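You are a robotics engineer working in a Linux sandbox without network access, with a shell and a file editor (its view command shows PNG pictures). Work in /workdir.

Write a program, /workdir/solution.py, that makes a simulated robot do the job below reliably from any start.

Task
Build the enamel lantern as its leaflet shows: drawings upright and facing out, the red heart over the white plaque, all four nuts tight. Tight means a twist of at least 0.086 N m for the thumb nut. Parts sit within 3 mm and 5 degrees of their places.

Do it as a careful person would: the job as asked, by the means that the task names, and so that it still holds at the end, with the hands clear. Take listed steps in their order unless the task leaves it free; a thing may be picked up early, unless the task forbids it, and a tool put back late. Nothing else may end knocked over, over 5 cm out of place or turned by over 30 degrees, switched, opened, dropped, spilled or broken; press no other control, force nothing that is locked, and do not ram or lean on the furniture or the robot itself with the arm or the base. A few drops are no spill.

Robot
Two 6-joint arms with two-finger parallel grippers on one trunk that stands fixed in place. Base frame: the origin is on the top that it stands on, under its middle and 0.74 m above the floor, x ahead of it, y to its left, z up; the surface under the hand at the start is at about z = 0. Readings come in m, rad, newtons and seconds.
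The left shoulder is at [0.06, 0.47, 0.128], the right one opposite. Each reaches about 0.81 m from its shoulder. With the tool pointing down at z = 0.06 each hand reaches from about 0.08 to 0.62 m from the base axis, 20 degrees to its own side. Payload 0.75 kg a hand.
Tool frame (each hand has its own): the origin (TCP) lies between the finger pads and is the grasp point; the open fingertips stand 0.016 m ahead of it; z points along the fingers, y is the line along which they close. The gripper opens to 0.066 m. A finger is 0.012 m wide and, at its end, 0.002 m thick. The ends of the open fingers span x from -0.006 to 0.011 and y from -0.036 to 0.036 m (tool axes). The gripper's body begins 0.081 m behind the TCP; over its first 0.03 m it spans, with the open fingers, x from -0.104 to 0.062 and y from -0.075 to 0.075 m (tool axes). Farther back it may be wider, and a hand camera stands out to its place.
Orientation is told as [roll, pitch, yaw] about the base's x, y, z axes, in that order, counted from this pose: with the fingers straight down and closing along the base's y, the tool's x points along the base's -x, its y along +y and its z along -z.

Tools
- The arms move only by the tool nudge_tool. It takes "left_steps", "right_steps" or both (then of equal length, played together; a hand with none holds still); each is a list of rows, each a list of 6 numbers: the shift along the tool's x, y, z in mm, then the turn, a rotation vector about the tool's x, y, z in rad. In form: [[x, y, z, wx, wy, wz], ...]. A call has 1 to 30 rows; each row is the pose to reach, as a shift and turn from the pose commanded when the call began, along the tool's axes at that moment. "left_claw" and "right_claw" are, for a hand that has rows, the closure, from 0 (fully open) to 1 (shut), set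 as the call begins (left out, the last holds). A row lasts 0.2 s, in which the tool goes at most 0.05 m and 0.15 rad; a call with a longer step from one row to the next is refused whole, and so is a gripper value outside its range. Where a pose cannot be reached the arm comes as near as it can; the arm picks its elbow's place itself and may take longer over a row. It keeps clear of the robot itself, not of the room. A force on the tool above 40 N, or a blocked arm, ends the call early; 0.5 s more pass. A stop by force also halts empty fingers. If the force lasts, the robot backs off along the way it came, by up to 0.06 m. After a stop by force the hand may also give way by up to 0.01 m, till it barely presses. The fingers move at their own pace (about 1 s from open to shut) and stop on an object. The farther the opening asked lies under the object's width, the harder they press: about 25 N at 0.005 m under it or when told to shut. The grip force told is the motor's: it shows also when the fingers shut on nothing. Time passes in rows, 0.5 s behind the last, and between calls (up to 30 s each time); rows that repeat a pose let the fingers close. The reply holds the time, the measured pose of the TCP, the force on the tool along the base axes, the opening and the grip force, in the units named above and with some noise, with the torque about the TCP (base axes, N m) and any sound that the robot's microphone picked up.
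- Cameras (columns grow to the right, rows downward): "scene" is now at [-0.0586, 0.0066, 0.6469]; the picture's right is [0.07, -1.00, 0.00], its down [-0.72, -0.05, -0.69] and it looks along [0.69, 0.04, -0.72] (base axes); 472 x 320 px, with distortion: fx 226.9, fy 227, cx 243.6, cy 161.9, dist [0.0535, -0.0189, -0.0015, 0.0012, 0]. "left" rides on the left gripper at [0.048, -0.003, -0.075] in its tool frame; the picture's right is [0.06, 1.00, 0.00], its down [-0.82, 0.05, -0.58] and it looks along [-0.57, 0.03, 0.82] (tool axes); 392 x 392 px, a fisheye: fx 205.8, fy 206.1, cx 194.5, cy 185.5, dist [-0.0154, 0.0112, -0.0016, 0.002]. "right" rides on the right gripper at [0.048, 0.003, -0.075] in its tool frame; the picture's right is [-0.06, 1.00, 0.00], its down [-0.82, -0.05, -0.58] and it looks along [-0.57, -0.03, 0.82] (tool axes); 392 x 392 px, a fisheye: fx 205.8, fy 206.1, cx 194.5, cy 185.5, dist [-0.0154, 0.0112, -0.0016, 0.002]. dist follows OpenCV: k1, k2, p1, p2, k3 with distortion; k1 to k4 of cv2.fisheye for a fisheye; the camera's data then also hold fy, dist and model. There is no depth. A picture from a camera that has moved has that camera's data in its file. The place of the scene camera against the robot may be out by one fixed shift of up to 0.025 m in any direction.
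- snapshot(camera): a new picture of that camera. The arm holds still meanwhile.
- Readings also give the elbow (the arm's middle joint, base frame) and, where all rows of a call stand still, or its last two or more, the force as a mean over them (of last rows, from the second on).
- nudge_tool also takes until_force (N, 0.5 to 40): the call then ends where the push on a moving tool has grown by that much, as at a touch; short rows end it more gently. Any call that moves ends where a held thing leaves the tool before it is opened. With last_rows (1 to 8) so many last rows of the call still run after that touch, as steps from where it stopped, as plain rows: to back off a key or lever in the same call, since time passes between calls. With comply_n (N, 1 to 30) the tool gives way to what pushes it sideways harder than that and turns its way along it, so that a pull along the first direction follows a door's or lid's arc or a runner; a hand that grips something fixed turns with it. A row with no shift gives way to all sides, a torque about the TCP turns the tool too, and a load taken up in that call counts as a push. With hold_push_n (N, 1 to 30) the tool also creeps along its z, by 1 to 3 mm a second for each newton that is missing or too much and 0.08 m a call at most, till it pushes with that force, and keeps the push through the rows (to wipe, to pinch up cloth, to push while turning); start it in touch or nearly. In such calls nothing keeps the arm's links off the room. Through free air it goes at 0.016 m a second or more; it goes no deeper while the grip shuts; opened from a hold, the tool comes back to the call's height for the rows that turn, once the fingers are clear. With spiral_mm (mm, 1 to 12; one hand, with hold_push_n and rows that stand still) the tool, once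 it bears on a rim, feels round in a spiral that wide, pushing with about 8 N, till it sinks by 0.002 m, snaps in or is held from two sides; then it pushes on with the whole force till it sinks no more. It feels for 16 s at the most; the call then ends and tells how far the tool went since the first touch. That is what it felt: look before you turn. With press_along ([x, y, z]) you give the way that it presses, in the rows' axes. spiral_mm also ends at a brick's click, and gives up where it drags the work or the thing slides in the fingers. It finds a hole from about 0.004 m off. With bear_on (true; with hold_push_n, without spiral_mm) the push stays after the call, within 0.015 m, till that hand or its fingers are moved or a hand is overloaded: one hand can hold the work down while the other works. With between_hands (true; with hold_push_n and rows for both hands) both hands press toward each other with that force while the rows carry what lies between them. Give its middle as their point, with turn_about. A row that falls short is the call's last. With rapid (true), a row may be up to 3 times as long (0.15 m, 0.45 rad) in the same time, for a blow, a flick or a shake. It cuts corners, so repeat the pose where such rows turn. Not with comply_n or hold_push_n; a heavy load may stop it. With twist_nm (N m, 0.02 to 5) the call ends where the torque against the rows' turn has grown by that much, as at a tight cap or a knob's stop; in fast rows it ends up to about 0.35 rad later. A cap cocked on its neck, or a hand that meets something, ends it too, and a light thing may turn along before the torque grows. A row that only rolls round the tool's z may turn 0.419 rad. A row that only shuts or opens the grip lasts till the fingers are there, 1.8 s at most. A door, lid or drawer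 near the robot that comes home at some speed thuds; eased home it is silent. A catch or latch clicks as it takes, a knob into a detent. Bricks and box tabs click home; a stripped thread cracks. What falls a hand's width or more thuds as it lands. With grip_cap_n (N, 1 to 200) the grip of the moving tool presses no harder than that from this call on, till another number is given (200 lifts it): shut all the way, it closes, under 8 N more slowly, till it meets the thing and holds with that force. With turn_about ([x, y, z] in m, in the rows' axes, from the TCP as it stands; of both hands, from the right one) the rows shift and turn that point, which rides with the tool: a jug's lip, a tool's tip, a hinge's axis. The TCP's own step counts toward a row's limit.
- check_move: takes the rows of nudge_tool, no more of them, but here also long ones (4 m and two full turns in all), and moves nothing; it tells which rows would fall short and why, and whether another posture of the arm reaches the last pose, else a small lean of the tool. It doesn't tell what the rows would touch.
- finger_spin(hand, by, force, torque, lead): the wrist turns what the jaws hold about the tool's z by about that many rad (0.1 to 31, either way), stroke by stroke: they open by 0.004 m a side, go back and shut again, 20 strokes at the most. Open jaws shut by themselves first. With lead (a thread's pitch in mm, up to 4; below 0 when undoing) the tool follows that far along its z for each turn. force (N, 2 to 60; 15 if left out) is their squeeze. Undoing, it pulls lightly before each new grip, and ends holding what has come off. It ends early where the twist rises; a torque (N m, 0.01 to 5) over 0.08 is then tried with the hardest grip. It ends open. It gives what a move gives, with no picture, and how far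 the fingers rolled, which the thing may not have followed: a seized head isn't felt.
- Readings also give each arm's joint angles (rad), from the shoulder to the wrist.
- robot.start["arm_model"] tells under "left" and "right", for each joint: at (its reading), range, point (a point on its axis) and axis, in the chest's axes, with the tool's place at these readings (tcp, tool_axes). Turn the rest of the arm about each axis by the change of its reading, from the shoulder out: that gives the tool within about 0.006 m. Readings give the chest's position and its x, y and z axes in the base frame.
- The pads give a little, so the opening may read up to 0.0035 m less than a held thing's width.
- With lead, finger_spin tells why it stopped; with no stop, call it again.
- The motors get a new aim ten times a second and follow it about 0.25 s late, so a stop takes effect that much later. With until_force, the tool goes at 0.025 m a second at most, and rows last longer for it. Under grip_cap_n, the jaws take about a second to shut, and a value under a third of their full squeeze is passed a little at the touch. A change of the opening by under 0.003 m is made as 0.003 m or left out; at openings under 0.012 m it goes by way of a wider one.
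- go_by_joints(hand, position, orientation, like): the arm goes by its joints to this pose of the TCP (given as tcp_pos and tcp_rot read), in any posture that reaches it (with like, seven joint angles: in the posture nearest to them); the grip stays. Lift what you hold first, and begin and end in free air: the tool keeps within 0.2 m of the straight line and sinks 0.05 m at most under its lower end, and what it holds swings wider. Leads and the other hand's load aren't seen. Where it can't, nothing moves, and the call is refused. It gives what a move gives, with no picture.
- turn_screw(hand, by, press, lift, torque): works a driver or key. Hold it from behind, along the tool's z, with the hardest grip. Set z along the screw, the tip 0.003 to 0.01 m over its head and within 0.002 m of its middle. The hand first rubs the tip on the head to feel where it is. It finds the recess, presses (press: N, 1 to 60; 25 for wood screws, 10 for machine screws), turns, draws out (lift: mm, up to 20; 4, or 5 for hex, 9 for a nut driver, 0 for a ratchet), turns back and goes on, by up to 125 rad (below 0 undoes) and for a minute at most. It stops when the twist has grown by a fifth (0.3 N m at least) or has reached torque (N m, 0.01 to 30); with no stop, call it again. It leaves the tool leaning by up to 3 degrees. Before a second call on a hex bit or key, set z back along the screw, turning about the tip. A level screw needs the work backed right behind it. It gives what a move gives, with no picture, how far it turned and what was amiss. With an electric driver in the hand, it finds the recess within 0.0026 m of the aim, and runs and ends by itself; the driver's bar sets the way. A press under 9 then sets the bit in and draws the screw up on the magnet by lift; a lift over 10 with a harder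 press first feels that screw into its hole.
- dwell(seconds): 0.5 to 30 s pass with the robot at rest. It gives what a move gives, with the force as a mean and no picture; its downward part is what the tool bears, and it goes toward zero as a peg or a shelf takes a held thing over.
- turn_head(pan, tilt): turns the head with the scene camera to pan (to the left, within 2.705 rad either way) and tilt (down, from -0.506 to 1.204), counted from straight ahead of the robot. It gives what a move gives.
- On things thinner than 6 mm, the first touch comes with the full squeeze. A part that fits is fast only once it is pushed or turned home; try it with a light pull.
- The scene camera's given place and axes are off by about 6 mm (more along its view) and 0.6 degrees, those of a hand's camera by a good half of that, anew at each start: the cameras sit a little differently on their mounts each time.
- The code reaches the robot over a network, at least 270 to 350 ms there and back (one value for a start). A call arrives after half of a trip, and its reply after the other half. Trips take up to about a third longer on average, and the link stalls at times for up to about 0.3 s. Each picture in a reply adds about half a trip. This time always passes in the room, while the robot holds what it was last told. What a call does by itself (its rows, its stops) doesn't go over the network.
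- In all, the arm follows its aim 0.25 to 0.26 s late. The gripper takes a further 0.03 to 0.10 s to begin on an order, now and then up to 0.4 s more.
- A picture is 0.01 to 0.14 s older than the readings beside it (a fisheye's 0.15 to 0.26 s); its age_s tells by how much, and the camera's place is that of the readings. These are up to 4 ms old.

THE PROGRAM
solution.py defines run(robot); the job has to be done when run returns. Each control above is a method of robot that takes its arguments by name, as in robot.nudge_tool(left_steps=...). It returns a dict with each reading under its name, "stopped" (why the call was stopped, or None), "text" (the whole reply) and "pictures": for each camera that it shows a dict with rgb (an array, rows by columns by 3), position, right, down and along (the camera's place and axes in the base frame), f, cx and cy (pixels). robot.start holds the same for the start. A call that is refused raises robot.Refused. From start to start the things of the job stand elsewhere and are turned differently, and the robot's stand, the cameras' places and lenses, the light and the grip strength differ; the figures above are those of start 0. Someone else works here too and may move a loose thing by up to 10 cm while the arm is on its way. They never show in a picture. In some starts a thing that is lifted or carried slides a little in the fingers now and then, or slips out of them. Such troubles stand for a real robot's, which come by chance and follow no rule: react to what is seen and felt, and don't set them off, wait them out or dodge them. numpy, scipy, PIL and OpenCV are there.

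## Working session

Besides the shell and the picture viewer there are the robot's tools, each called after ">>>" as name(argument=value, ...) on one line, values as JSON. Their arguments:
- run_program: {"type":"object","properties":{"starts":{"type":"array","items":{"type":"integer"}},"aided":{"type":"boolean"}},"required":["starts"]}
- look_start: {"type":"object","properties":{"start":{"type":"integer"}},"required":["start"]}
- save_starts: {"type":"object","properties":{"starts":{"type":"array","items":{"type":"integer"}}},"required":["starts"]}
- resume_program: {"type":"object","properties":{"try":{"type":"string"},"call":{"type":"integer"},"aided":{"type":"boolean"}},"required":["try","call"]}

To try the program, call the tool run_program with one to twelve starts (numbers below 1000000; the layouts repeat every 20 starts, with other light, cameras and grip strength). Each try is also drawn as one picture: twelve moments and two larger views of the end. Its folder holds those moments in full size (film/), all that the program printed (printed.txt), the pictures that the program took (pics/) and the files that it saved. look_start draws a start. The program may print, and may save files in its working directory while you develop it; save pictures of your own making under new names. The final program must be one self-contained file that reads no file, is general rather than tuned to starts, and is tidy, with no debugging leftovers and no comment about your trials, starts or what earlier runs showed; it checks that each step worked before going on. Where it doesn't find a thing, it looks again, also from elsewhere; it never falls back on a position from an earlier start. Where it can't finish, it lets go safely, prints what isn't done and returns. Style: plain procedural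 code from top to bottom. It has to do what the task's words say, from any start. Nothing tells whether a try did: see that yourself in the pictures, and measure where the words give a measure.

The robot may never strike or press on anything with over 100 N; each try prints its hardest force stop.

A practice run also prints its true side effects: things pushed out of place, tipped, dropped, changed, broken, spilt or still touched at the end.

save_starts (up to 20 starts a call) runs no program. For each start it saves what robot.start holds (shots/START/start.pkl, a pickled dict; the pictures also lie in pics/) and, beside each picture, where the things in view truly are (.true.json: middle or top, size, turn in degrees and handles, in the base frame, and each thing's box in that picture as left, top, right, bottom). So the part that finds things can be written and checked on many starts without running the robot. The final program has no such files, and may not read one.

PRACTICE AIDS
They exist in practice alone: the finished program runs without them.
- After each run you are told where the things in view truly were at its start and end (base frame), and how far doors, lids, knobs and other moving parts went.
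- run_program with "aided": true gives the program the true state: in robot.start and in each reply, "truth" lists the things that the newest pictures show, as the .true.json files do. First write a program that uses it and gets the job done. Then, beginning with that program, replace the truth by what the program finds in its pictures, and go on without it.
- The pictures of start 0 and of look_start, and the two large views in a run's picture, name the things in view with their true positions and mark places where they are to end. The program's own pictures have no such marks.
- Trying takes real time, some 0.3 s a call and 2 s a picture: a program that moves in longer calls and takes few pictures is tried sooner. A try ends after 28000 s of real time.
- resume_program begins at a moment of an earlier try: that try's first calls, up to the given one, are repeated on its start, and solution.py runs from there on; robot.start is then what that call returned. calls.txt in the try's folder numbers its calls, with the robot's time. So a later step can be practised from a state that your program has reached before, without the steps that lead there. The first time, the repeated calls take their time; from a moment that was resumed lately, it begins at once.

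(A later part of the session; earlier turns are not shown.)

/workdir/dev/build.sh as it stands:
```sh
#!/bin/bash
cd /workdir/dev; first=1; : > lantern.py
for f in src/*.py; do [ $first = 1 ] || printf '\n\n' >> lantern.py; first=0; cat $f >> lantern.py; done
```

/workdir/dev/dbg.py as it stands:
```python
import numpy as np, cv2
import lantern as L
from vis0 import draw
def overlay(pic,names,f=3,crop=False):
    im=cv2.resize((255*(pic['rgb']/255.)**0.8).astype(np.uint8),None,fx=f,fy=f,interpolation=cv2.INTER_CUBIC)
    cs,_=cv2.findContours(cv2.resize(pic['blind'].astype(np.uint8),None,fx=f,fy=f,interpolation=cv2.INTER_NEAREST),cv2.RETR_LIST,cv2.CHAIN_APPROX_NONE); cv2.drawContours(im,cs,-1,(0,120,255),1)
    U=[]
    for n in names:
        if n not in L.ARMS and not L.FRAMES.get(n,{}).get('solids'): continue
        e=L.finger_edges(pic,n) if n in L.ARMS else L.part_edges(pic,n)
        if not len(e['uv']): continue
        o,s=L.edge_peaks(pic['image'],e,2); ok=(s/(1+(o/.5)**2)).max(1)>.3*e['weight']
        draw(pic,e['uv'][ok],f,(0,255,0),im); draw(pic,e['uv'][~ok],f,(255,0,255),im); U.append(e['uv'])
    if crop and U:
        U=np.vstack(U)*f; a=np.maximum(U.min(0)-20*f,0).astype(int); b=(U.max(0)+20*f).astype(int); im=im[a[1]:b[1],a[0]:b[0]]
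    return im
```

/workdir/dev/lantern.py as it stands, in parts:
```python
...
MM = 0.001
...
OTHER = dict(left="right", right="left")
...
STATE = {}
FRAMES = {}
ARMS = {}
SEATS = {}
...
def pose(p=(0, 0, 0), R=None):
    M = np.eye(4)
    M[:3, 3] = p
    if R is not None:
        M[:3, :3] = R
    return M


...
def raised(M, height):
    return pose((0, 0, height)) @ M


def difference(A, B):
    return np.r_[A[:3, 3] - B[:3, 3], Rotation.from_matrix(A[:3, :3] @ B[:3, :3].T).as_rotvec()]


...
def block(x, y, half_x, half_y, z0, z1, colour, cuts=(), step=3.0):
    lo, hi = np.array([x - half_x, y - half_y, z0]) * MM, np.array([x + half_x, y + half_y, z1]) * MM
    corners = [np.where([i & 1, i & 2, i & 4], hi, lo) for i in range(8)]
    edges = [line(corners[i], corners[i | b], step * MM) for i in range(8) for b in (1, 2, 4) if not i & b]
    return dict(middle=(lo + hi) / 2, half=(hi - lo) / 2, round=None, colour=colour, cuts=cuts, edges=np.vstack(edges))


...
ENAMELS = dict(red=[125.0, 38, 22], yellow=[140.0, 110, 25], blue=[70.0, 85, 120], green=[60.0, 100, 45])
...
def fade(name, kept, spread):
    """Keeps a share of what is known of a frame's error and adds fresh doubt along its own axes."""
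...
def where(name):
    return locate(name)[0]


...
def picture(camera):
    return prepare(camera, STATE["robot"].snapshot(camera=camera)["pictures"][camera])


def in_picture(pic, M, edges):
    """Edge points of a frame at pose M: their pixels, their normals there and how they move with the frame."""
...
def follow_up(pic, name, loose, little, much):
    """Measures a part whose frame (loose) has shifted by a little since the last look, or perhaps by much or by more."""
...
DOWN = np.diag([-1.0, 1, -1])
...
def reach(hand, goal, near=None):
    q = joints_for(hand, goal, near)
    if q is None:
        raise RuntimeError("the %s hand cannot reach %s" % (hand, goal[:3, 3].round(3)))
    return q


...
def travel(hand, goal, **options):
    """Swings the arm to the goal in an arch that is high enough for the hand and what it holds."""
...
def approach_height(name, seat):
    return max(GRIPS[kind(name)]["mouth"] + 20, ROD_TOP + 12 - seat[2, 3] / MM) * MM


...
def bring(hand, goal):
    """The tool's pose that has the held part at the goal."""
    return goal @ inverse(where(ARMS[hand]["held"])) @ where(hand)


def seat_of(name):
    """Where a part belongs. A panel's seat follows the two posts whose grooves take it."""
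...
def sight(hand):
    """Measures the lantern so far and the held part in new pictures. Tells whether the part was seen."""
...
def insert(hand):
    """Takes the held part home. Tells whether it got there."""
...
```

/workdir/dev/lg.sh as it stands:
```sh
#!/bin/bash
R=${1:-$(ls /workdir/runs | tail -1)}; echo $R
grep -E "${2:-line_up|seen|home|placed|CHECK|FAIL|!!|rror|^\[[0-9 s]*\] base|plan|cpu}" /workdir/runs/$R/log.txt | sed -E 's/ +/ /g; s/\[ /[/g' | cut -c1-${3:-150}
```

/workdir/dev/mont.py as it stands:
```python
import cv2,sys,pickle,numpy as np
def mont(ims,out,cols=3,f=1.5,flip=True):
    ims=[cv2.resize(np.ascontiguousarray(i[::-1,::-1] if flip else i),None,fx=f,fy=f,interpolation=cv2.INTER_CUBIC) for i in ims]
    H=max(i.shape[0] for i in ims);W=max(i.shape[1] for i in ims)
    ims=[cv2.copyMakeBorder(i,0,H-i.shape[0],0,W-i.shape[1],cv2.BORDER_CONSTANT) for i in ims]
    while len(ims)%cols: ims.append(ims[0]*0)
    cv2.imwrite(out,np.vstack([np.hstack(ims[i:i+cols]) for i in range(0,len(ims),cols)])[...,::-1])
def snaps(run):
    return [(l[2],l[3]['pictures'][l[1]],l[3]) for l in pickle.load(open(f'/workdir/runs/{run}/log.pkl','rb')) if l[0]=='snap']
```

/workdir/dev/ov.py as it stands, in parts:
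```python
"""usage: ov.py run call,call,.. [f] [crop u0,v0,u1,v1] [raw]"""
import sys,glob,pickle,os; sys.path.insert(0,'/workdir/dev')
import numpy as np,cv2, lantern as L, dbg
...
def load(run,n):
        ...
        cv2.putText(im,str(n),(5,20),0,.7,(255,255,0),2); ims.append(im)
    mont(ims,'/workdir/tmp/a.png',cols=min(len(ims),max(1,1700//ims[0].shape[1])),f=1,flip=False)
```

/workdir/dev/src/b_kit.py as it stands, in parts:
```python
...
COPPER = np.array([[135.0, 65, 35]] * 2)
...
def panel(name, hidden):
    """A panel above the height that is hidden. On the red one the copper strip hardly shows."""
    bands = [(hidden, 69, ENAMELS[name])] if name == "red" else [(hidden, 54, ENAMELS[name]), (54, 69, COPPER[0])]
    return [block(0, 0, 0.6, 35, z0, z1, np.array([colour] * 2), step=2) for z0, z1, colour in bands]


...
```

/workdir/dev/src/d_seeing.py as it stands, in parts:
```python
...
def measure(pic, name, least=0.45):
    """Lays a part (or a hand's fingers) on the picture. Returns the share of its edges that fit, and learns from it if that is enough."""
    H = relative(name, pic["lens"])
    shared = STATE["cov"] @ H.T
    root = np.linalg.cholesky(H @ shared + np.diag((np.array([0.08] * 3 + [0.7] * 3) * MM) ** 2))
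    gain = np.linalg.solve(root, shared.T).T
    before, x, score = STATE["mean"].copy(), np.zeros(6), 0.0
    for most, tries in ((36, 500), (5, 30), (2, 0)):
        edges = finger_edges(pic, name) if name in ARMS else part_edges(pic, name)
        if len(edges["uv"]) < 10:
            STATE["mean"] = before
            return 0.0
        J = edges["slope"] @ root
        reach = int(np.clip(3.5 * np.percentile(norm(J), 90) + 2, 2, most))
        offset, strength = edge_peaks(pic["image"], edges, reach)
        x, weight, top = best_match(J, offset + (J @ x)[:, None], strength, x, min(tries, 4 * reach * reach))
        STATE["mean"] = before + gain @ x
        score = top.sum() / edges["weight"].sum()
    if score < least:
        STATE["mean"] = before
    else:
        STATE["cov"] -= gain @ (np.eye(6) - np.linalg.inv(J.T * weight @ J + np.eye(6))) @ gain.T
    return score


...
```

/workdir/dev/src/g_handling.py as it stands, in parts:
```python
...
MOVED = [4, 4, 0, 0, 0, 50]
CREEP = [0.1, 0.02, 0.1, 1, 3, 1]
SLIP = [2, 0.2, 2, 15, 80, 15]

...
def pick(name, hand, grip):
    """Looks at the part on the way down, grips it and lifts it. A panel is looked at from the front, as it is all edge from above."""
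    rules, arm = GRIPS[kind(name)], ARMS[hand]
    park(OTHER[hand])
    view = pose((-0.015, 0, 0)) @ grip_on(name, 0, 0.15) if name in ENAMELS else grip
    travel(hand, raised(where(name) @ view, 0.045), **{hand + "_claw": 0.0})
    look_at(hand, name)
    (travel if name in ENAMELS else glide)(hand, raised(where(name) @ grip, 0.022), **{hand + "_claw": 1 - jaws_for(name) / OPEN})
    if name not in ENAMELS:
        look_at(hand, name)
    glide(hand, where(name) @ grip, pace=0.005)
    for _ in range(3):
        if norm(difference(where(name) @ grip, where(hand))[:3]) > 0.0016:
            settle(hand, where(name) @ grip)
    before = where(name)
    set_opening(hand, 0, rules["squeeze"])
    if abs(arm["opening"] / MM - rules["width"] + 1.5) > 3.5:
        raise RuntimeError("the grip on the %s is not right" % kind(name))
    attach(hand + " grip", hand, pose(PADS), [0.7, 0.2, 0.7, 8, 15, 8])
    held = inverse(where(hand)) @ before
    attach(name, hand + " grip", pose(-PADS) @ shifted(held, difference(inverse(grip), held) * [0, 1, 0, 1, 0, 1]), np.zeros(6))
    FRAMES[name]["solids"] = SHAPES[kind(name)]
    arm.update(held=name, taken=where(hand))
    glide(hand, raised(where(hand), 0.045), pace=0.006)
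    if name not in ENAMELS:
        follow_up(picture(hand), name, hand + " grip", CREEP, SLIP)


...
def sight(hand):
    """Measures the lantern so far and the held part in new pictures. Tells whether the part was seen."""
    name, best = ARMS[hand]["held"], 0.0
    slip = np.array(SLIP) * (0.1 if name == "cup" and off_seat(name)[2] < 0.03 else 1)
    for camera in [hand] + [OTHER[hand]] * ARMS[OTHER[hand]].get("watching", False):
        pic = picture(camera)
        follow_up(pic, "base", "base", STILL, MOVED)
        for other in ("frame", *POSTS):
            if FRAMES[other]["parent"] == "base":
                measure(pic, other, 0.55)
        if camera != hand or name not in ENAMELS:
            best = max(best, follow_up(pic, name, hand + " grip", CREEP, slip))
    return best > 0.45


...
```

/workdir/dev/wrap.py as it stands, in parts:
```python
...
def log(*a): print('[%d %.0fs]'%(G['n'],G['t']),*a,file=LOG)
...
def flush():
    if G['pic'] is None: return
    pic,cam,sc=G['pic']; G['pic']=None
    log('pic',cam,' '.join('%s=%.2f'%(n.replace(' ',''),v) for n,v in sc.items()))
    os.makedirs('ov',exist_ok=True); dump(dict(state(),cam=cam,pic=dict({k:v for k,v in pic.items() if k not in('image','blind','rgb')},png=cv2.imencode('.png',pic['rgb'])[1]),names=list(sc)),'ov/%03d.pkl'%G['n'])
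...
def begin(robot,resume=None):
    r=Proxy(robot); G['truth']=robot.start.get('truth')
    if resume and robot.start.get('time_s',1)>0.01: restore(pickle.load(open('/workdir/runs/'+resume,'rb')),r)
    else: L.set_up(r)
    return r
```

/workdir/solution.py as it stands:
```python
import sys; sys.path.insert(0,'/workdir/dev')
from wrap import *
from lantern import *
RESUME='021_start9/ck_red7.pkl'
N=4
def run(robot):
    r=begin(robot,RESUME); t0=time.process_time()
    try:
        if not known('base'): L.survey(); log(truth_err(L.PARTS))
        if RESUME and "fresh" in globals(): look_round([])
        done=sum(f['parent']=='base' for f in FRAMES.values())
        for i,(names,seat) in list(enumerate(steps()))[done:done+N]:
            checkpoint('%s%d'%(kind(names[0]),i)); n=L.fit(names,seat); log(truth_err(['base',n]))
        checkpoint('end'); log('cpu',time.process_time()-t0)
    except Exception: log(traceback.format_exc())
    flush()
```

```bash
cd /workdir; bash dev/lg.sh "" "line_up|seen|home|placed|CHECK|FAIL|!!|rror|^\[[0-9 s]*\] base|plan|cpu|down" | sed 's/ sd .*//'
```

```text
022_start9
[278 0s] CHECKPOINT red7
[278 0s] plan red right [296.1 -237.7 81.7 316.1 -311.9 1552.5]
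[293 686s] line_up red [-0.8 -1.1 -10.2 -2.7 -1.9 -2.5]
[296 692s] line_up red [0.9 2.2 1.9 10.3 -5.4 -2.3]
[299 697s] line_up red [0. -1.4 -1.4 -3.9 2.2 -1.5]
[302 702s] line_up red [0.3 -0.5 -0.5 -2.1 -0.1 -1.8]
[305 707s] seen -6.085721635153557 [0.2 -1.2 63.9 -19.9 1.2 0.9]
[308 720s] down [1.8 1.4 39.4 1.3 -4. -1.5]
[309 724s] down [0.9 -1. 15.7 0.3 -1.3 -2.4]
[310 726s] down [0.9 1.4 8.1 5.3 -2.1 3.2]
[311 729s] home [0.8 1.8 1.2 8.3 0.7 -4.6]
[314 734s] placed [-0.5 0.2 2. 0.6 17.8 -1.9]
[315 736s] base[0.9 -3. -0.5]([0.18, 0.009, 0.057], [0.006, 0.109], -88.0, 0) red[0.2 -4.3 2.5]([0.139, 0.009, 0.059], [0.024, 0.093], -88.0, 0)
[315 736s] CHECKPOINT blue8
[315 736s] plan blue right [296.9 -137.2 81.7 327.6 -300. 1548.3]
[324 764s] !! nudge_tool stopped in row 11 (right hand): the held thing left the tool; the commanded pose is now the measured one []
[324 764s] FAIL the blue is no longer in the right hand
[331 778s] plan blue right [298.4 -137.7 81.6 360.4 -266.7 1552.4]
[348 824s] line_up blue [1.2 2.8 -3.9 36.7 -7.3 0.8]
[351 830s] line_up blue [1.3 0.5 -0.7 2.6 3.8 2.1]
[354 835s] line_up blue [0.3 -0.2 0.2 -0.3 3.7 0.6]
[357 839s] seen NOT IN 0.8134799842862417 [0.4 0.3 70.8 -7.2 -5.1 -2.4]
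[363 847s] line_up blue [0.4 0.3 -8. 1.6 8.5 -2.3]
[366 853s] line_up blue [0.1 0.6 0.2 4.9 3.5 8.8]
[369 858s] line_up blue [-1.1 0.3 -0.5 -0.2 1.4 3. ]
[372 864s] line_up blue [-0.7 -0.2 0.4 -2.2 1.2 2.4]
[375 869s] line_up blue [0.6 1. -0.1 1.9 -1.1 -2.4]
[378 875s] line_up blue [-0.4 -0.1 -0.3 -2.9 0.7 -2.1]
[381 879s] seen NOT IN 0.7643880332379727 [1.3 1.2 70.8 1.2 -4. 4. ]
[387 888s] line_up blue [-1.3 0.7 -4.6 5.1 9.4 8.5]
[390 893s] line_up blue [-0.2 1.3 1. 2. -2.8 0.2]
[393 898s] line_up blue [1.3 -0.1 1.1 3.1 -0.9 -1.5]
[396 904s] line_up blue [0.2 -0.1 0.8 3.1 -0.5 0.3]
[399 908s] seen NOT IN 0.7950098320993054 [0.6 1.9 70.8 -1. -1.5 0.1]
[405 917s] line_up blue [-0.9 -1.1 -8.1 -8.2 13.8 1.1]
[408 922s] line_up blue [0.7 -0.2 -0.5 1.9 -0.9 -5.5]
[411 928s] line_up blue [-0.2 1.3 0.8 6.7 -0.4 4.2]
[414 934s] line_up blue [-0.9 1.3 -0.8 -2.1 0.4 6.3]
[417 939s] line_up blue [0. -0.1 -1.2 -4.6 -2.8 3.5]
[420 944s] seen NOT IN 0.7610968087013448 [0.5 2. 70.8 3.6 -0.1 -2.2]
[426 952s] line_up blue [-1.7 -1. -7.4 1. 9.4 0.5]
[429 957s] line_up blue [0.2 1.2 -0.7 -2.2 5. 5.9]
[432 963s] line_up blue [0.1 0.8 1.9 0.6 0.7 3.2]
[435 968s] line_up blue [0.6 -0.5 -1.3 -4.9 1.5 -1.4]
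[438 973s] line_up blue [-0.1 -0.8 1.3 2.5 1.4 -1.5]
[441 979s] line_up blue [0.2 -0.4 -1. -2. 0.6 -0.4]
[444 984s] seen NOT IN 0.6707307543218632 [0.8 0.7 70.7 -3. -3.7 -1.3]
[450 992s] line_up blue [0.5 0.4 -8.3 3.4 16.1 3.9]
[453 997s] line_up blue [-1.3 -0.3 -0.1 -8.4 1.5 3.8]
[456 1003s] line_up blue [0.2 0.5 1.1 0.3 0.5 0. ]
[459 1007s] seen NOT IN 0.9178150185423922 [-0.1 0.4 70.9 -2.8 -1.9 -0.4]
[465 1016s] line_up blue [-0.1 0.2 -8.2 -2.5 9.7 -1.3]
[468 1021s] line_up blue [0.3 1. 0. 1. -2.5 8.3]
[471 1027s] line_up blue [-1. -0.4 1.2 1.2 -0.3 2. ]
[474 1032s] line_up blue [1.2 -0.3 -0.2 -2.4 0.2 -5.5]
[477 1038s] line_up blue [-0.2 -0.8 -2. -4.5 3.3 1.6]
[480 1043s] line_up blue [-0.4 0.9 1.9 3.7 2.3 -1.7]
[483 1049s] line_up blue [-0.2 -0.6 -1.2 -3.7 -0. 4.3]
[486 1054s] seen NOT IN 0.7361842932361445 [0.7 1.2 70.7 -4.1 -1.4 -6.5]
[492 1062s] line_up blue [-0.5 0.9 -7.1 5.4 7.7 3. ]
[495 1068s] line_up blue [0.5 -0.8 -2.1 -7.1 2.7 -2.8]
[498 1073s] line_up blue [0.1 0.5 -1.1 -0.8 -1.7 0.1]
[501 1078s] seen NOT IN 0.855136524016864 [0.9 1.3 70.9 -4.6 -2.4 -1.4]
 raise KeyError("the %s would not enter its seat" % kind(name))
KeyError: 'the blue would not enter its seat'
```

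```bash
cd /workdir; grep -E "^\[(31[6-9]|32[0-4]|35[4-7]) " runs/022_start9/log.txt | sed -E 's/ +/ /g' | cut -c1-170; cat > dev/ovp.py <<'E'
"""crop round points of the held part: ovp.py run call,call name radius_px [size]"""
import sys; sys.path.insert(0,'/workdir/dev')
from ov import *
ims=[]; name=sys.argv[3].replace('_',' '); r=int(sys.argv[4]); size=int(sys.argv[5]) if len(sys.argv)>5 else 400; f=int(size/2/r)+1
for item in sys.argv[2].split(','):
    raw=item.endswith('!'); pic,d=load(sys.argv[1],int(item.rstrip('!')))
    P=eval(sys.argv[6]) if len(sys.argv)>6 else (0,0,0)
    c=L.in_picture(pic,L.where(name),np.array([[*np.array(P)/1000,0,0,1.]]))['uv'][0]
    im=dbg.overlay(pic,[] if raw else list(dict.fromkeys(d['names']+[name])),f); im=cv2.copyMakeBorder(im,*[200*f]*4,0); a=((c-r+200)*f).astype(int); b=((c+r+200)*f).astype(int)
    im=np.ascontiguousarray(cv2.resize(im[a[1]:b[1],a[0]:b[0]],(size,size),interpolation=cv2.INTER_AREA)[::-1,::-1]); cv2.putText(im,item,(5,20),0,.6,(255,255,0),2); ims.append(im)
mont(ims,'/workdir/tmp/a.png',cols=min(len(ims),1600//size),f=1,flip=False)
E
python dev/ovp.py 022_start9 356,356!,357,357!,458!,459!,304,304! blue 60 400 2>&1 | tail -1
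```

```text
[317 744s] travel r 17 at [ 280.3 -133.3 129.3] miss [-1.4 1.1 2. ] dq [-0.7 -4. -2.1 11.3 1.5 -6.5] F [ 2.1 3.6 -1.4] op 66.0
[318 744s] pic right blue=0.73
[320 752s] travel r 24 at [ 297.7 -137.1 105.3] miss [1.5 0.3 2. ] dq [-1. -3.4 -2. -2.9 -2.5 3.3] F [-1. 0.9 -1.4] op 17.5
[321 755s] glide r 8 at [ 295.8 -138.8 81.6] miss [-0.5 -1.7 -0. ] dq [-1.7 -3.2 3.5 -2. 2.8 -3.8] F [-0.4 -0.2 -1.2] op 17.5
[322 759s] settle r 11 at [ 297.3 -137.7 81.5] miss [ 1. -0.5 -0. ] dq [-2.4 0.4 -0.5 -0.6 -0.5 1.1] F [ 0. -0.8 -0.7] op 17.5
[324 764s] !! nudge_tool stopped in row 11 (right hand): the held thing left the tool; the commanded pose is now the measured one []
[324 764s] FAIL the blue is no longer in the right hand
[354 835s] line_up blue [ 0.3 -0.2 0.2 -0.3 3.7 0.6] sd [ 0.2 0.7 0.2 13.8 3.9 12.1]
[354 835s] pic left base=0.59 post1=0.48 post2=0.39 post3=0.80 post4=0.56 blue=0.70
[355 839s] dip r 6 at [177.8 48.3 165.1] miss [ 0.9 -0.1 8. ] dq [ -0.2 -13.4 -1.7 -4.3 -0.2 -0. ] F [-0.6 -6.3 0.5] op 0.5
[355 839s] dipped 0.9218891622595898
[356 839s] pic right base=0.68 post1=0.25 post2=0.35 post3=0.65 post4=0.53
[357 839s] seen NOT IN 0.8134799842862417 [ 0.4 0.3 70.8 -7.2 -5.1 -2.4]
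[357 839s] pic left base=0.59 post1=0.54 post2=0.43 post3=0.85 post4=0.52 blue=0.68
```

View /workdir/tmp/a.png

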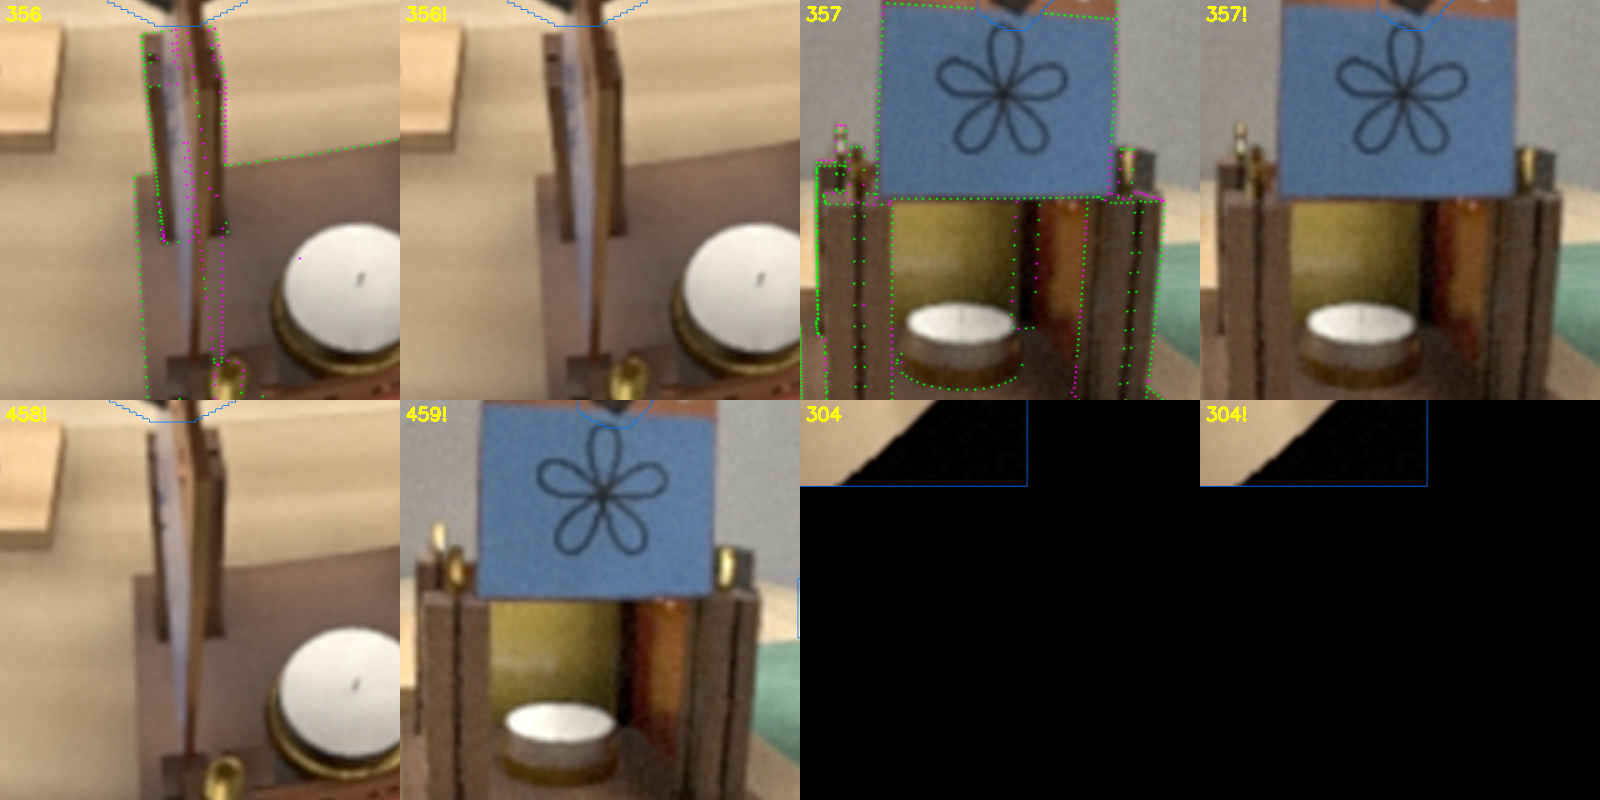

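```bash
cd /workdir; python - <<'E'
import sys; sys.path.insert(0,'/workdir/dev')
from ov import *
ims=[]
for run,c in (('019_start9',237),('019_start9',261),('022_start9',289),('022_start9',301),('022_start9',344),('022_start9',353),('016_start9',240)):
    pic,d=load(run,c); im=pic['rgb'][::-1,::-1,::-1][150:370,160:240]; im=cv2.resize(im,None,fx=3.3*0.85,fy=3.3,interpolation=cv2.INTER_CUBIC); ims.append(im)
cv2.imwrite('tmp/a.png',np.hstack(ims))
E
```

```text
(no output)
```

View /workdir/tmp/a.png

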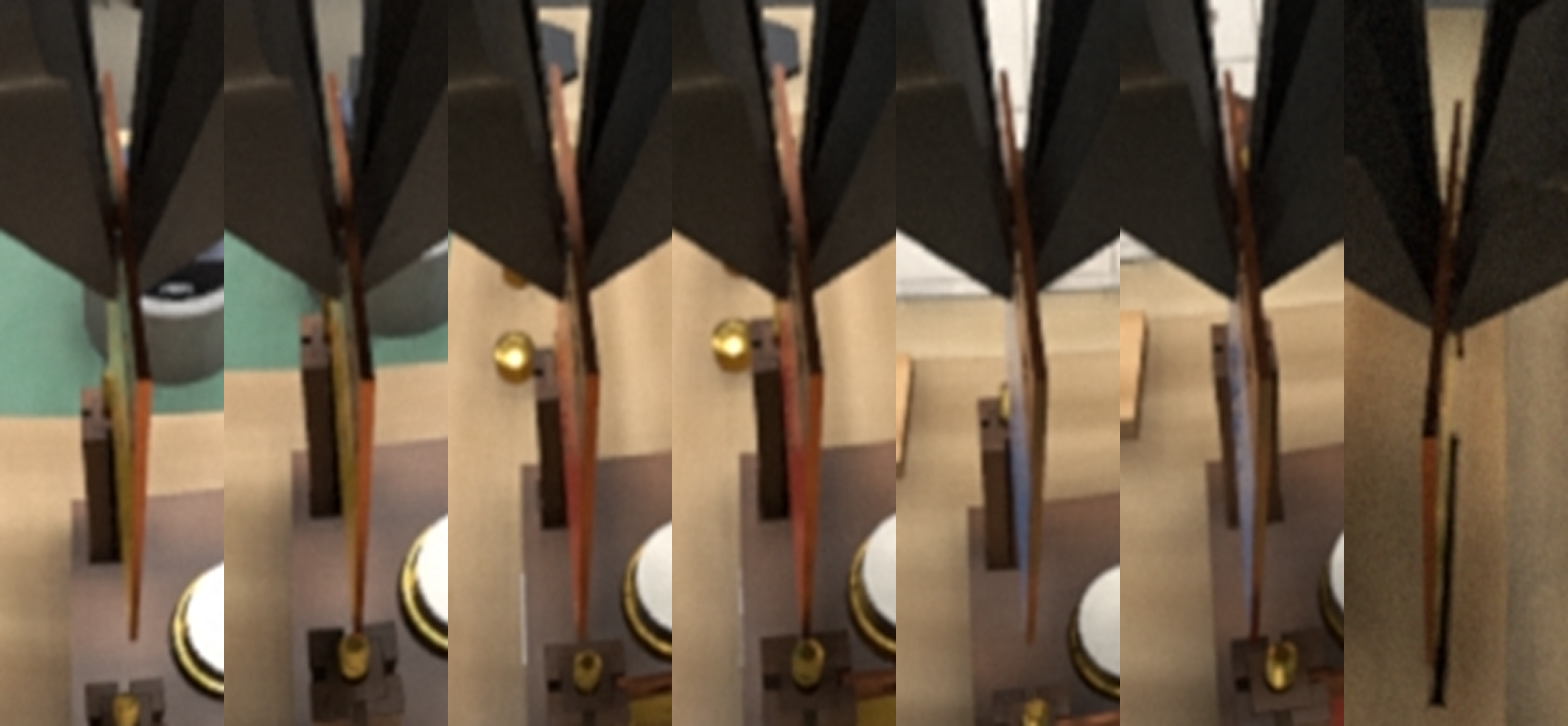

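```bash
cd /workdir; python - <<'E'
def sub(f,a,b,c=1):
    s=open('dev/src/'+f).read(); assert a in s,(f,a); open('dev/src/'+f,'w').write(s.replace(a,b,c))
sub('b_kit.py','''    return [block(0, 0, 0.6, 35, z0, z1, np.array([colour] * 2), step=2) for z0, z1, colour in bands]
''','''    return ([block(0, 0, 0.7, 34.6, z0, z1, np.array([colour] * 2), step=2) for z0, z1, colour in bands]
            + [block(0, y, 0.7, 0.02, hidden, 69, COPPER, step=99) for y in (-34.62, 34.62)])
''')
sub('d_seeing.py','''    root = np.linalg.cholesky(H @ shared + np.diag((np.array([0.08] * 3 + [0.7] * 3) * MM) ** 2))
''','''    size = max([solid["half"].max() for solid in FRAMES[name]["solids"]], default=np.inf)
    depth = difference(where(name), where(pic["lens"])) * [1, 1, 1, 0, 0, 0] * 0.2 * MM / size
    root = np.linalg.cholesky(H @ shared + np.outer(depth, depth) + np.diag((np.array([0.08] * 3 + [0.7] * 3) * MM) ** 2))
''')
E
bash dev/build.sh; cat > dev/t_x.py <<'E'
import sys; sys.path.insert(0,'/workdir/dev')
from ov import *
np.set_printoptions(precision=2,suppress=True,linewidth=200); ims=[]
for run,c,name in (('019_start9',237,'yellow'),('019_start9',261,'yellow'),('022_start9',289,'red'),('022_start9',301,'red'),('022_start9',344,'blue'),('022_start9',353,'blue'),('022_start9',458,'blue')):
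    pic,d=load(run,c); g=L.FRAMES['right grip']; e=L.STATE['mean'][g['slot']].copy(); L.STATE['mean'][g['slot']]*=[1,0,1,0,1,0]
    L.fade('right grip',1,[0,0.5,0,15,0,15]); s=L.measure(pic,name,0); print(c,name,'%.2f'%s,e*1000,L.STATE['mean'][g['slot']]*1000)
    im=dbg.overlay(pic,[name],4)[::-1,::-1][150*4:370*4,172*4:228*4]; ims.append(im)
mont(ims,'/workdir/tmp/a.png',cols=7,f=1,flip=False)
E
python dev/t_x.py
```

```text
237 yellow 0.60 [0. 0. 0. 0. 0. 0.] [ 0.04 -0.05 -0.11 -4.08  2.18  4.82]
261 yellow 0.64 [-1.18 -0.04 -0.91  4.92 -8.04  2.49] [-1.14 -0.05 -0.92 -3.37 -8.3   3.07]
289 red 0.54 [0. 0. 0. 0. 0. 0.] [-0.22 -0.25 -0.06 -2.6  -3.78  4.56]
301 red 0.55 [-0.41  0.05 -1.75 -1.39 -3.24  3.25] [-0.42 -0.06 -1.78 -1.46 -1.25  1.6 ]
344 blue 0.69 [0. 0. 0. 0. 0. 0.] [-0.02 -0.14 -0.15 -5.3   3.75  6.89]
353 blue 0.70 [ -0.78  -0.44  -1.76  36.37   6.54 -27.78] [-0.74  0.18 -1.76 -4.05  6.46 -2.03]
458 blue 0.69 [-0.78 -2.5  -2.07 33.18 23.26 -5.07] [-0.74  0.05 -2.09 -9.09 22.89  0.49]
```

View /workdir/tmp/a.png

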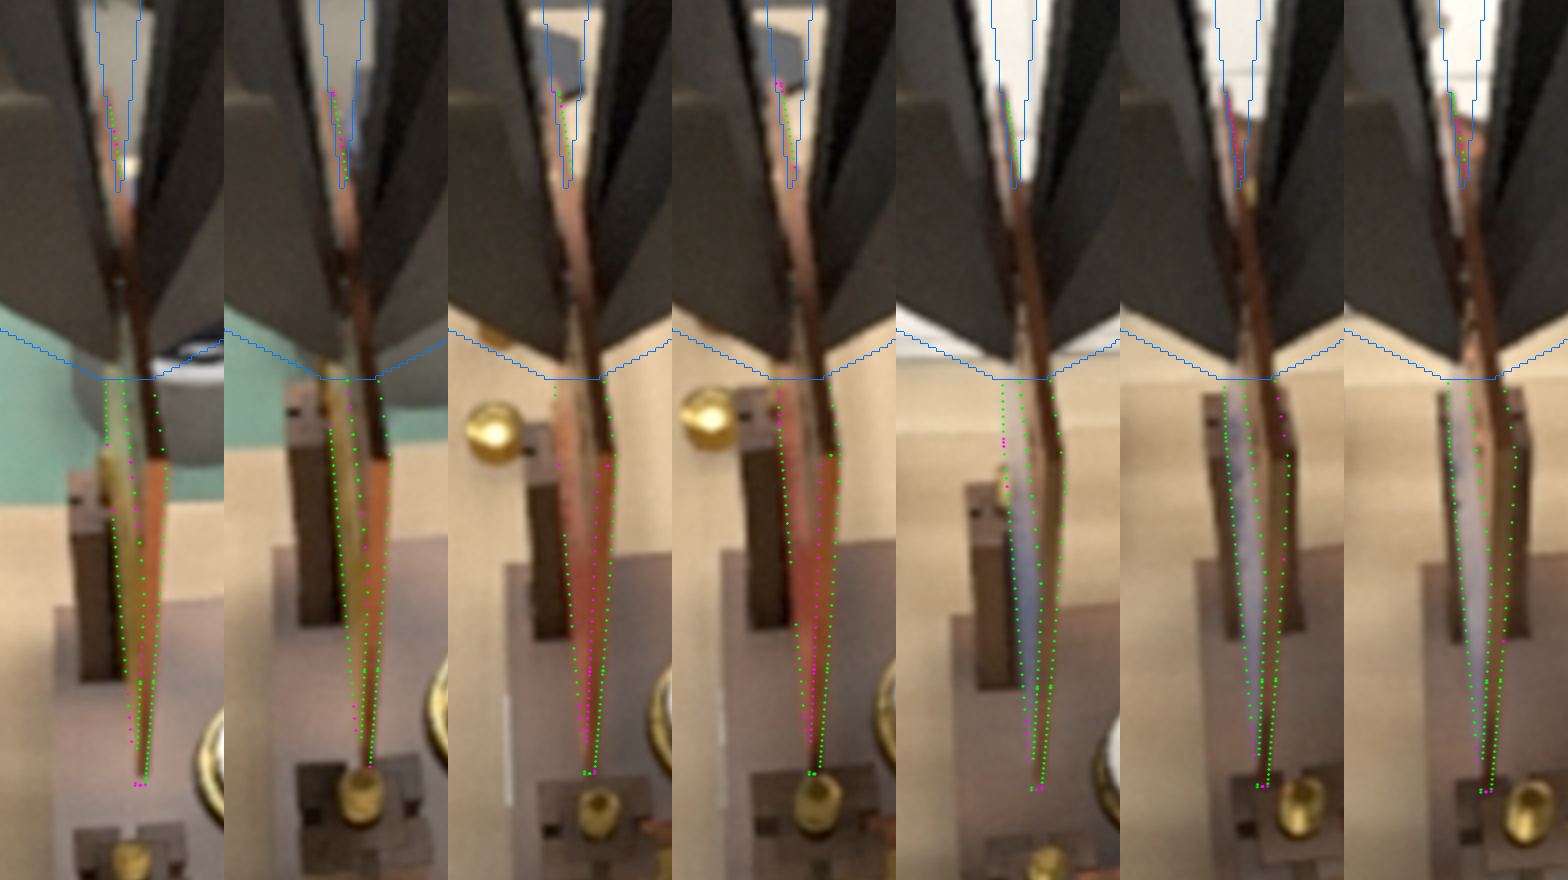

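```bash
cd /workdir; python - <<'E'
def sub(f,a,b,c=1):
    s=open('dev/src/'+f).read(); assert a in s,(f,a); open('dev/src/'+f,'w').write(s.replace(a,b,c))
sub('g_handling.py','CREEP = [0.1, 0.02, 0.1, 1, 3, 1]','CREEP = [0.1, 0.02, 0.1, 0.7, 3, 0.7]')
sub('g_handling.py','SLIP = [2, 0.2, 2, 15, 80, 15]','SLIP = [2, 0.05, 2, 2, 80, 2]')
sub('g_handling.py','[0.7, 0.2, 0.7, 8, 15, 8]','[0.7, 0.2, 0.7, 6, 15, 6]')
sub('g_handling.py','''        if camera != hand or name not in ENAMELS:
            best = max(best, follow_up(pic, name, hand + " grip", CREEP, slip))
''','''        if camera == hand and name in ENAMELS:
            measure(pic, name)
        else:
            best = max(best, follow_up(pic, name, hand + " grip", CREEP, slip))
''')
sub('g_handling.py','''    for camera in [hand] + [OTHER[hand]] * ARMS[OTHER[hand]].get("watching", False):''','''    for camera in [OTHER[hand]] * ARMS[OTHER[hand]].get("watching", False) + [hand]:''')
E
bash dev/build.sh; sed -i "s#^RESUME=.*#RESUME='022_start9/ck_blue8.pkl'#; s/^N=.*/N=3/" solution.py
```

```text
(no output)
```

>>> resume_program(try="022_start9", call=315, aided=true)

```text
start 9: the program ran to its end; ended at 1085 s after 140 calls; force stops 0; side effects: none; picture: runs/023_start9/film.png
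truly, at the start (base frame, m): lantern base middle [0.18, 0.01, 0.057], turned -90.0 degrees; candle cup middle [0.218, 0.141, 0.011], turned -151.0 degrees; tea light middle [0.205, 0.215, 0.015], turned 90.0 degrees; grooved post middle [0.29, 0.125, 0.058], turned -90.0 degrees; grooved post middle [0.29, 0.185, 0.058], turned -90.0 degrees; grooved post middle [0.29, 0.245, 0.058], turned -90.0 degrees; grooved post middle [0.29, 0.305, 0.058], turned -90.0 degrees; red heart panel middle [0.299, -0.23, 0.045], turned -90.0 degrees; yellow star panel middle [0.233, -0.13, 0.045], turned -90.0 degrees; green leaf panel middle [0.233, -0.23, 0.045], turned -90.0 degrees; blue flower panel middle [0.299, -0.13, 0.045], turned -90.0 degrees; top frame middle [0.13, -0.175, 0.019], turned -90.0 degrees; copper dome middle [0.304, 0.395, 0.018], turned 147.0 degrees; thumb nut middle [0.115, 0.125, 0.014], turned 90.0 degrees; thumb nut middle [0.115, 0.185, 0.014], turned 90.0 degrees; thumb nut middle [0.115, 0.245, 0.014], turned 90.0 degrees
truly, at the end (base frame, m): lantern base middle [0.18, 0.009, 0.057], turned -88.0 degrees; candle cup middle [0.18, 0.01, 0.027], turned 135.0 degrees; tea light middle [0.18, 0.011, 0.032], turned -76.0 degrees; grooved post middle [0.137, 0.049, 0.057], turned -86.0 degrees; grooved post middle [0.219, 0.052, 0.057], turned -88.0 degrees; grooved post middle [0.141, -0.033, 0.057], turned -89.0 degrees; grooved post middle [0.223, -0.03, 0.057], turned -178.0 degrees; red heart panel middle [0.14, 0.008, 0.059], turned -88.0 degrees; yellow star panel middle [0.183, -0.032, 0.059], turned 3.0 degrees; green leaf panel middle [0.222, 0.012, 0.059], turned 93.0 degrees; blue flower panel middle [0.178, 0.05, 0.059], turned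 -178.0 degrees; top frame middle [0.12, -0.123, 0.017], turned -87.0 degrees; copper dome middle [0.304, 0.395, 0.018], turned 147.0 degrees; thumb nut middle [0.115, 0.125, 0.014], turned 90.0 degrees; thumb nut middle [0.115, 0.185, 0.014], turned 90.0 degrees; thumb nut middle [0.115, 0.245, 0.014], turned 90.0 degrees
the frame is no longer in the right hand
```

```bash
cd /workdir; bash dev/lg.sh "" "line_up|seen|home|placed|CHECK|FAIL|!!|rror|^\[[0-9 s]*\] base|plan|cpu|down" | sed 's/ sd .*//' | head -70
```

```text
023_start9
[315 0s] CHECKPOINT blue8
[315 0s] plan blue right [296.9 -137.2 81.7 327.6 -300. 1548.3]
[332 782s] line_up blue [-0.3 0.4 -7. 6.8 1.4 4.8]
[335 788s] line_up blue [0.4 0.7 0.3 1.1 2.3 1.5]
[338 794s] line_up blue [-0.5 -1.2 -0.5 -5.4 0.1 1.4]
[341 799s] line_up blue [1.3 -1.7 0.2 -3.6 -3.9 -4.5]
[344 805s] line_up blue [-0.7 0.8 1.4 2.7 1.1 3.9]
[347 811s] line_up blue [-0.4 0.7 0.6 1.3 1.1 1.2]
[350 815s] seen -6.818426166241065 [0.6 -1.2 63.2 -19.3 -0.8 -2.5]
[353 828s] down [0.5 0.7 40.4 2.3 -0.8 -1.9]
[354 831s] down [0.3 -0.5 16.2 1.3 -1. -4.2]
[355 833s] down [-0.3 -0.5 8.2 -2.5 2.8 3.3]
[356 836s] home [0.2 1.3 0.5 5.8 -3.1 5.9]
[359 841s] placed [0.1 0.5 -0.2 13.5 -0.6 -5.1]
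[360 843s] base[1. -3. -0.5]([0.18, 0.009, 0.057], [0.006, 0.109], -88.0, 0) blue[1.6 -2.4 0.3]([0.178, 0.05, 0.059], [0.024, 0.093], -178.0, 0)
[360 843s] CHECKPOINT green9
[360 843s] plan green right [229.4 -231.3 81.7 -296. -331.6 -1549.2]
[377 890s] line_up green [0. 0.1 -11.9 -2.2 -2.3 3.3]
[380 896s] line_up green [-0.3 -1.2 0.6 -0.1 1.1 4.9]
[383 902s] line_up green [1.3 0.4 0.1 3. 2.1 -1.7]
[386 907s] line_up green [-1.3 1.2 2.3 1.6 -3. -2.9]
[389 912s] line_up green [-0.1 0.9 2. 1.3 3.3 3.9]
[392 918s] line_up green [-1.2 0.1 0.5 1.4 -0.4 -2.6]
[395 924s] line_up green [-0.1 0.4 0.9 1.7 -1.2 0.4]
[398 928s] seen -4.155838543644361 [0.3 0.2 65.8 -10.7 6.7 -0.1]
[401 941s] down [1.1 1.3 41.7 3.5 -1.2 -4.4]
[402 944s] down [-0.1 -0.4 16.8 0.5 -0.4 -2.8]
[403 946s] down [0.4 -0.2 9. 2.6 -3.1 -0.9]
[404 950s] home [0.8 1.5 0.7 7.6 -3. -1.8]
[407 955s] placed [-0.2 0.2 1.1 -2.3 12.6 -1. ]
[408 958s] base[1.5 -2.6 -0.5]([0.18, 0.009, 0.057], [0.006, 0.109], -88.0, 0) green[0.5 -4.3 1.6]([0.222, 0.012, 0.059], [0.024, 0.093], 93.0, 0)
[408 958s] CHECKPOINT frame10
[408 958s] plan frame right [88. -177.8 31. 0. 0. 1567.7]
[418 982s] !! nudge_tool stopped in row 6 (right hand): the held thing left the tool; the commanded pose is now the measured one []
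[418 982s] FAIL the frame is no longer in the right hand
ValueError: max() iterable argument is empty
```

```bash
cd /workdir; grep -E "^\[(409|41[0-9]|42[0-9]) " runs/023_start9/log.txt | sed -E 's/ +/ /g; s/dq \[[^]]*\]//' | cut -c1-170; python dev/ov.py 023_start9 $(grep -oE "^\[(409|41[0-9]|42[0-9]|43[0-9]) [0-9]+s\] pic right" runs/023_start9/log.txt | grep -oE "^\[[0-9]+" | tr -d '[' | head -3 | paste -sd,) 1.4
```

```text
[409 962s] travel r 10 at [ 86.5 -178.2 74.3] miss [-1.5 -0.3 -1.7]  F [-0.9 0.2 -1.6] op 66.0
[410 962s] pic right frame=0.51
[411 965s] glide r 4 at [ 88.7 -175.9 54. ] miss [1.3 0.8 0.3]  F [-0.8 3.6 -0.8] op 41.0
[412 965s] pic right frame=0.58
[413 969s] glide r 7 at [ 88.7 -178.3 33.3] miss [ 1.4 -1.7 1.6]  F [-0.7 1.5 -2.4] op 41.0
[414 972s] settle r 11 at [ 87.8 -177.3 30.9] miss [ 0.5 -0.7 -0.8]  F [-0.6 2.2 -1.8] op 41.0
[416 978s] glide r 12 at [ 87.7 -175.9 78.5] miss [0.1 1.2 2.5]  F [ 0.9 -0.2 -0.9] op 24.7
[417 978s] pic right frame=0.64
[418 982s] !! nudge_tool stopped in row 6 (right hand): the held thing left the tool; the commanded pose is now the measured one []
[418 982s] FAIL the frame is no longer in the right hand
[420 985s] glide l 1 at [312.6 464.4 280.5] miss [ 1.7 -2.9 3.5]  F [ 0.9 -0.1 -0.9] op 65.5
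[422 989s] glide r 1 at [ 93.1 -120.1 237.5] miss [-6.2 -1.6 5.6]  F [-1. -0.2 -1. ] op 10.1
[424 996s] travel r 26 at [ 309.4 -463.9 259.4] miss [-0.8 6.1 -0.6]  F [2.8 1. 2.5] op 10.1
[425 996s] pic scene base=0.68 frame=0.09 dome=0.73 nut1=0.90 nut2=0.90 nut3=0.90 nut4=0.90
[427 1005s] travel l 21 at [197.9 119.3 198.2] miss [-2. -0.7 -1.8]  F [-1.7 3.2 -2.3] op 65.5
[428 1005s] pic left frame=0.17
```

View /workdir/tmp/a.png

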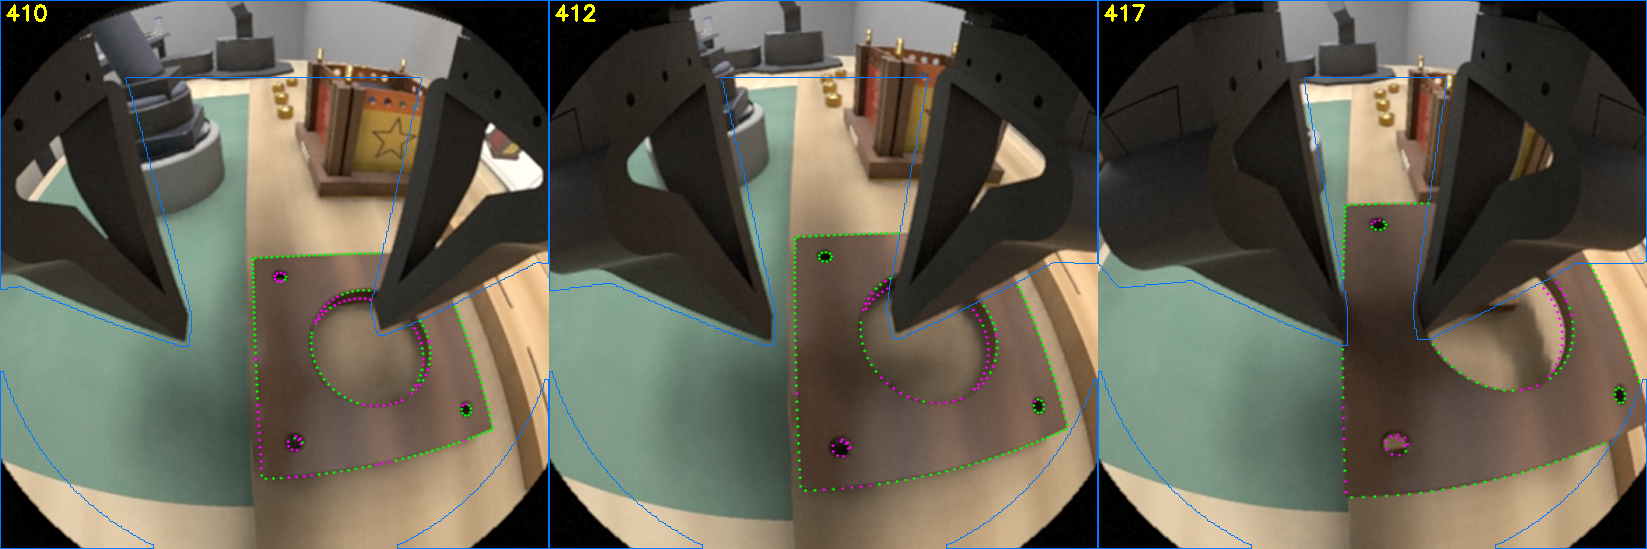

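```bash
cd /workdir; cp solution.py dev/sol_steps.py; cat > solution.py <<'E'
import sys; sys.path.insert(0,'/workdir/dev')
from wrap import *
from lantern import *
RESUME='023_start9/ov/417.pkl'
def run(robot):
    r=begin(robot,RESUME); hand='right'; name='frame'
    try:
        goal=bring(hand, raised(seat_of(name), approach_height(name, SEATS[name]))); log(difference(goal,pose(R=DOWN))*1000)
        q0=ARMS[hand]['q']; q1=reach(hand,goal); log(q0*100,q1*100)
        home=where(hand)
        for k in range(3):
            L.travel(hand,goal); sight(hand); log(STATE['mean'][FRAMES['right grip']['slot']]*1000)
            L.travel(hand,home); sight(hand); log(STATE['mean'][FRAMES['right grip']['slot']]*1000)
    except Exception: log(traceback.format_exc()); L.picture('right'); L.picture('scene')
    flush()
E
```

```text
(no output)
```

>>> resume_program(try="023_start9", call=417, aided=true)

```text
start 9: the program ran to its end; ended at 1012 s after 12 calls; force stops 0; side effects: lantern frame is still touched; picture: runs/024_start9/film.png
truly, at the start (base frame, m): lantern base middle [0.18, 0.01, 0.057], turned -90.0 degrees; candle cup middle [0.218, 0.141, 0.011], turned -151.0 degrees; tea light middle [0.205, 0.215, 0.015], turned 90.0 degrees; grooved post middle [0.29, 0.125, 0.058], turned -90.0 degrees; grooved post middle [0.29, 0.185, 0.058], turned -90.0 degrees; grooved post middle [0.29, 0.245, 0.058], turned -90.0 degrees; grooved post middle [0.29, 0.305, 0.058], turned -90.0 degrees; red heart panel middle [0.299, -0.23, 0.045], turned -90.0 degrees; yellow star panel middle [0.233, -0.13, 0.045], turned -90.0 degrees; green leaf panel middle [0.233, -0.23, 0.045], turned -90.0 degrees; blue flower panel middle [0.299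, -0.13, 0.045], turned -90.0 degrees; top frame middle [0.13, -0.175, 0.019], turned -90.0 degrees; copper dome middle [0.304, 0.395, 0.018], turned 147.0 degrees; thumb nut middle [0.115, 0.125, 0.014], turned 90.0 degrees; thumb nut middle [0.115, 0.185, 0.014], turned 90.0 degrees; thumb nut middle [0.115, 0.245, 0.014], turned 90.0 degrees
truly, at the end (base frame, m): lantern base middle [0.18, 0.009, 0.057], turned -88.0 degrees; candle cup middle [0.18, 0.01, 0.027], turned 135.0 degrees; tea light middle [0.18, 0.011, 0.032], turned -76.0 degrees; grooved post middle [0.138, 0.049, 0.057], turned -87.0 degrees; grooved post middle [0.22, 0.052, 0.057], turned -88.0 degrees; grooved post middle [0.141, -0.033, 0.057], turned -89.0 degrees; grooved post middle [0.223, -0.03, 0.057], turned -179.0 degrees; red heart panel middle [0.14, 0.009, 0.059], turned -88.0 degrees; yellow star panel middle [0.183, -0.032, 0.059], turned 3.0 degrees; green leaf panel middle [0.222, 0.012, 0.059], turned 92.0 degrees; blue flower panel middle [0.296, -0.129, 0.045], turned -90.0 degrees; top frame middle [0.132, -0.172, 0.067], turned -90.0 degrees; copper dome middle [0.304, 0.395, 0.018], turned 147.0 degrees; thumb nut middle [0.115, 0.125, 0.014], turned 90.0 degrees; thumb nut middle [0.115, 0.185, 0.014], turned 90.0 degrees; thumb nut middle [0.115, 0.245, 0.014], turned 90.0 degrees
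```

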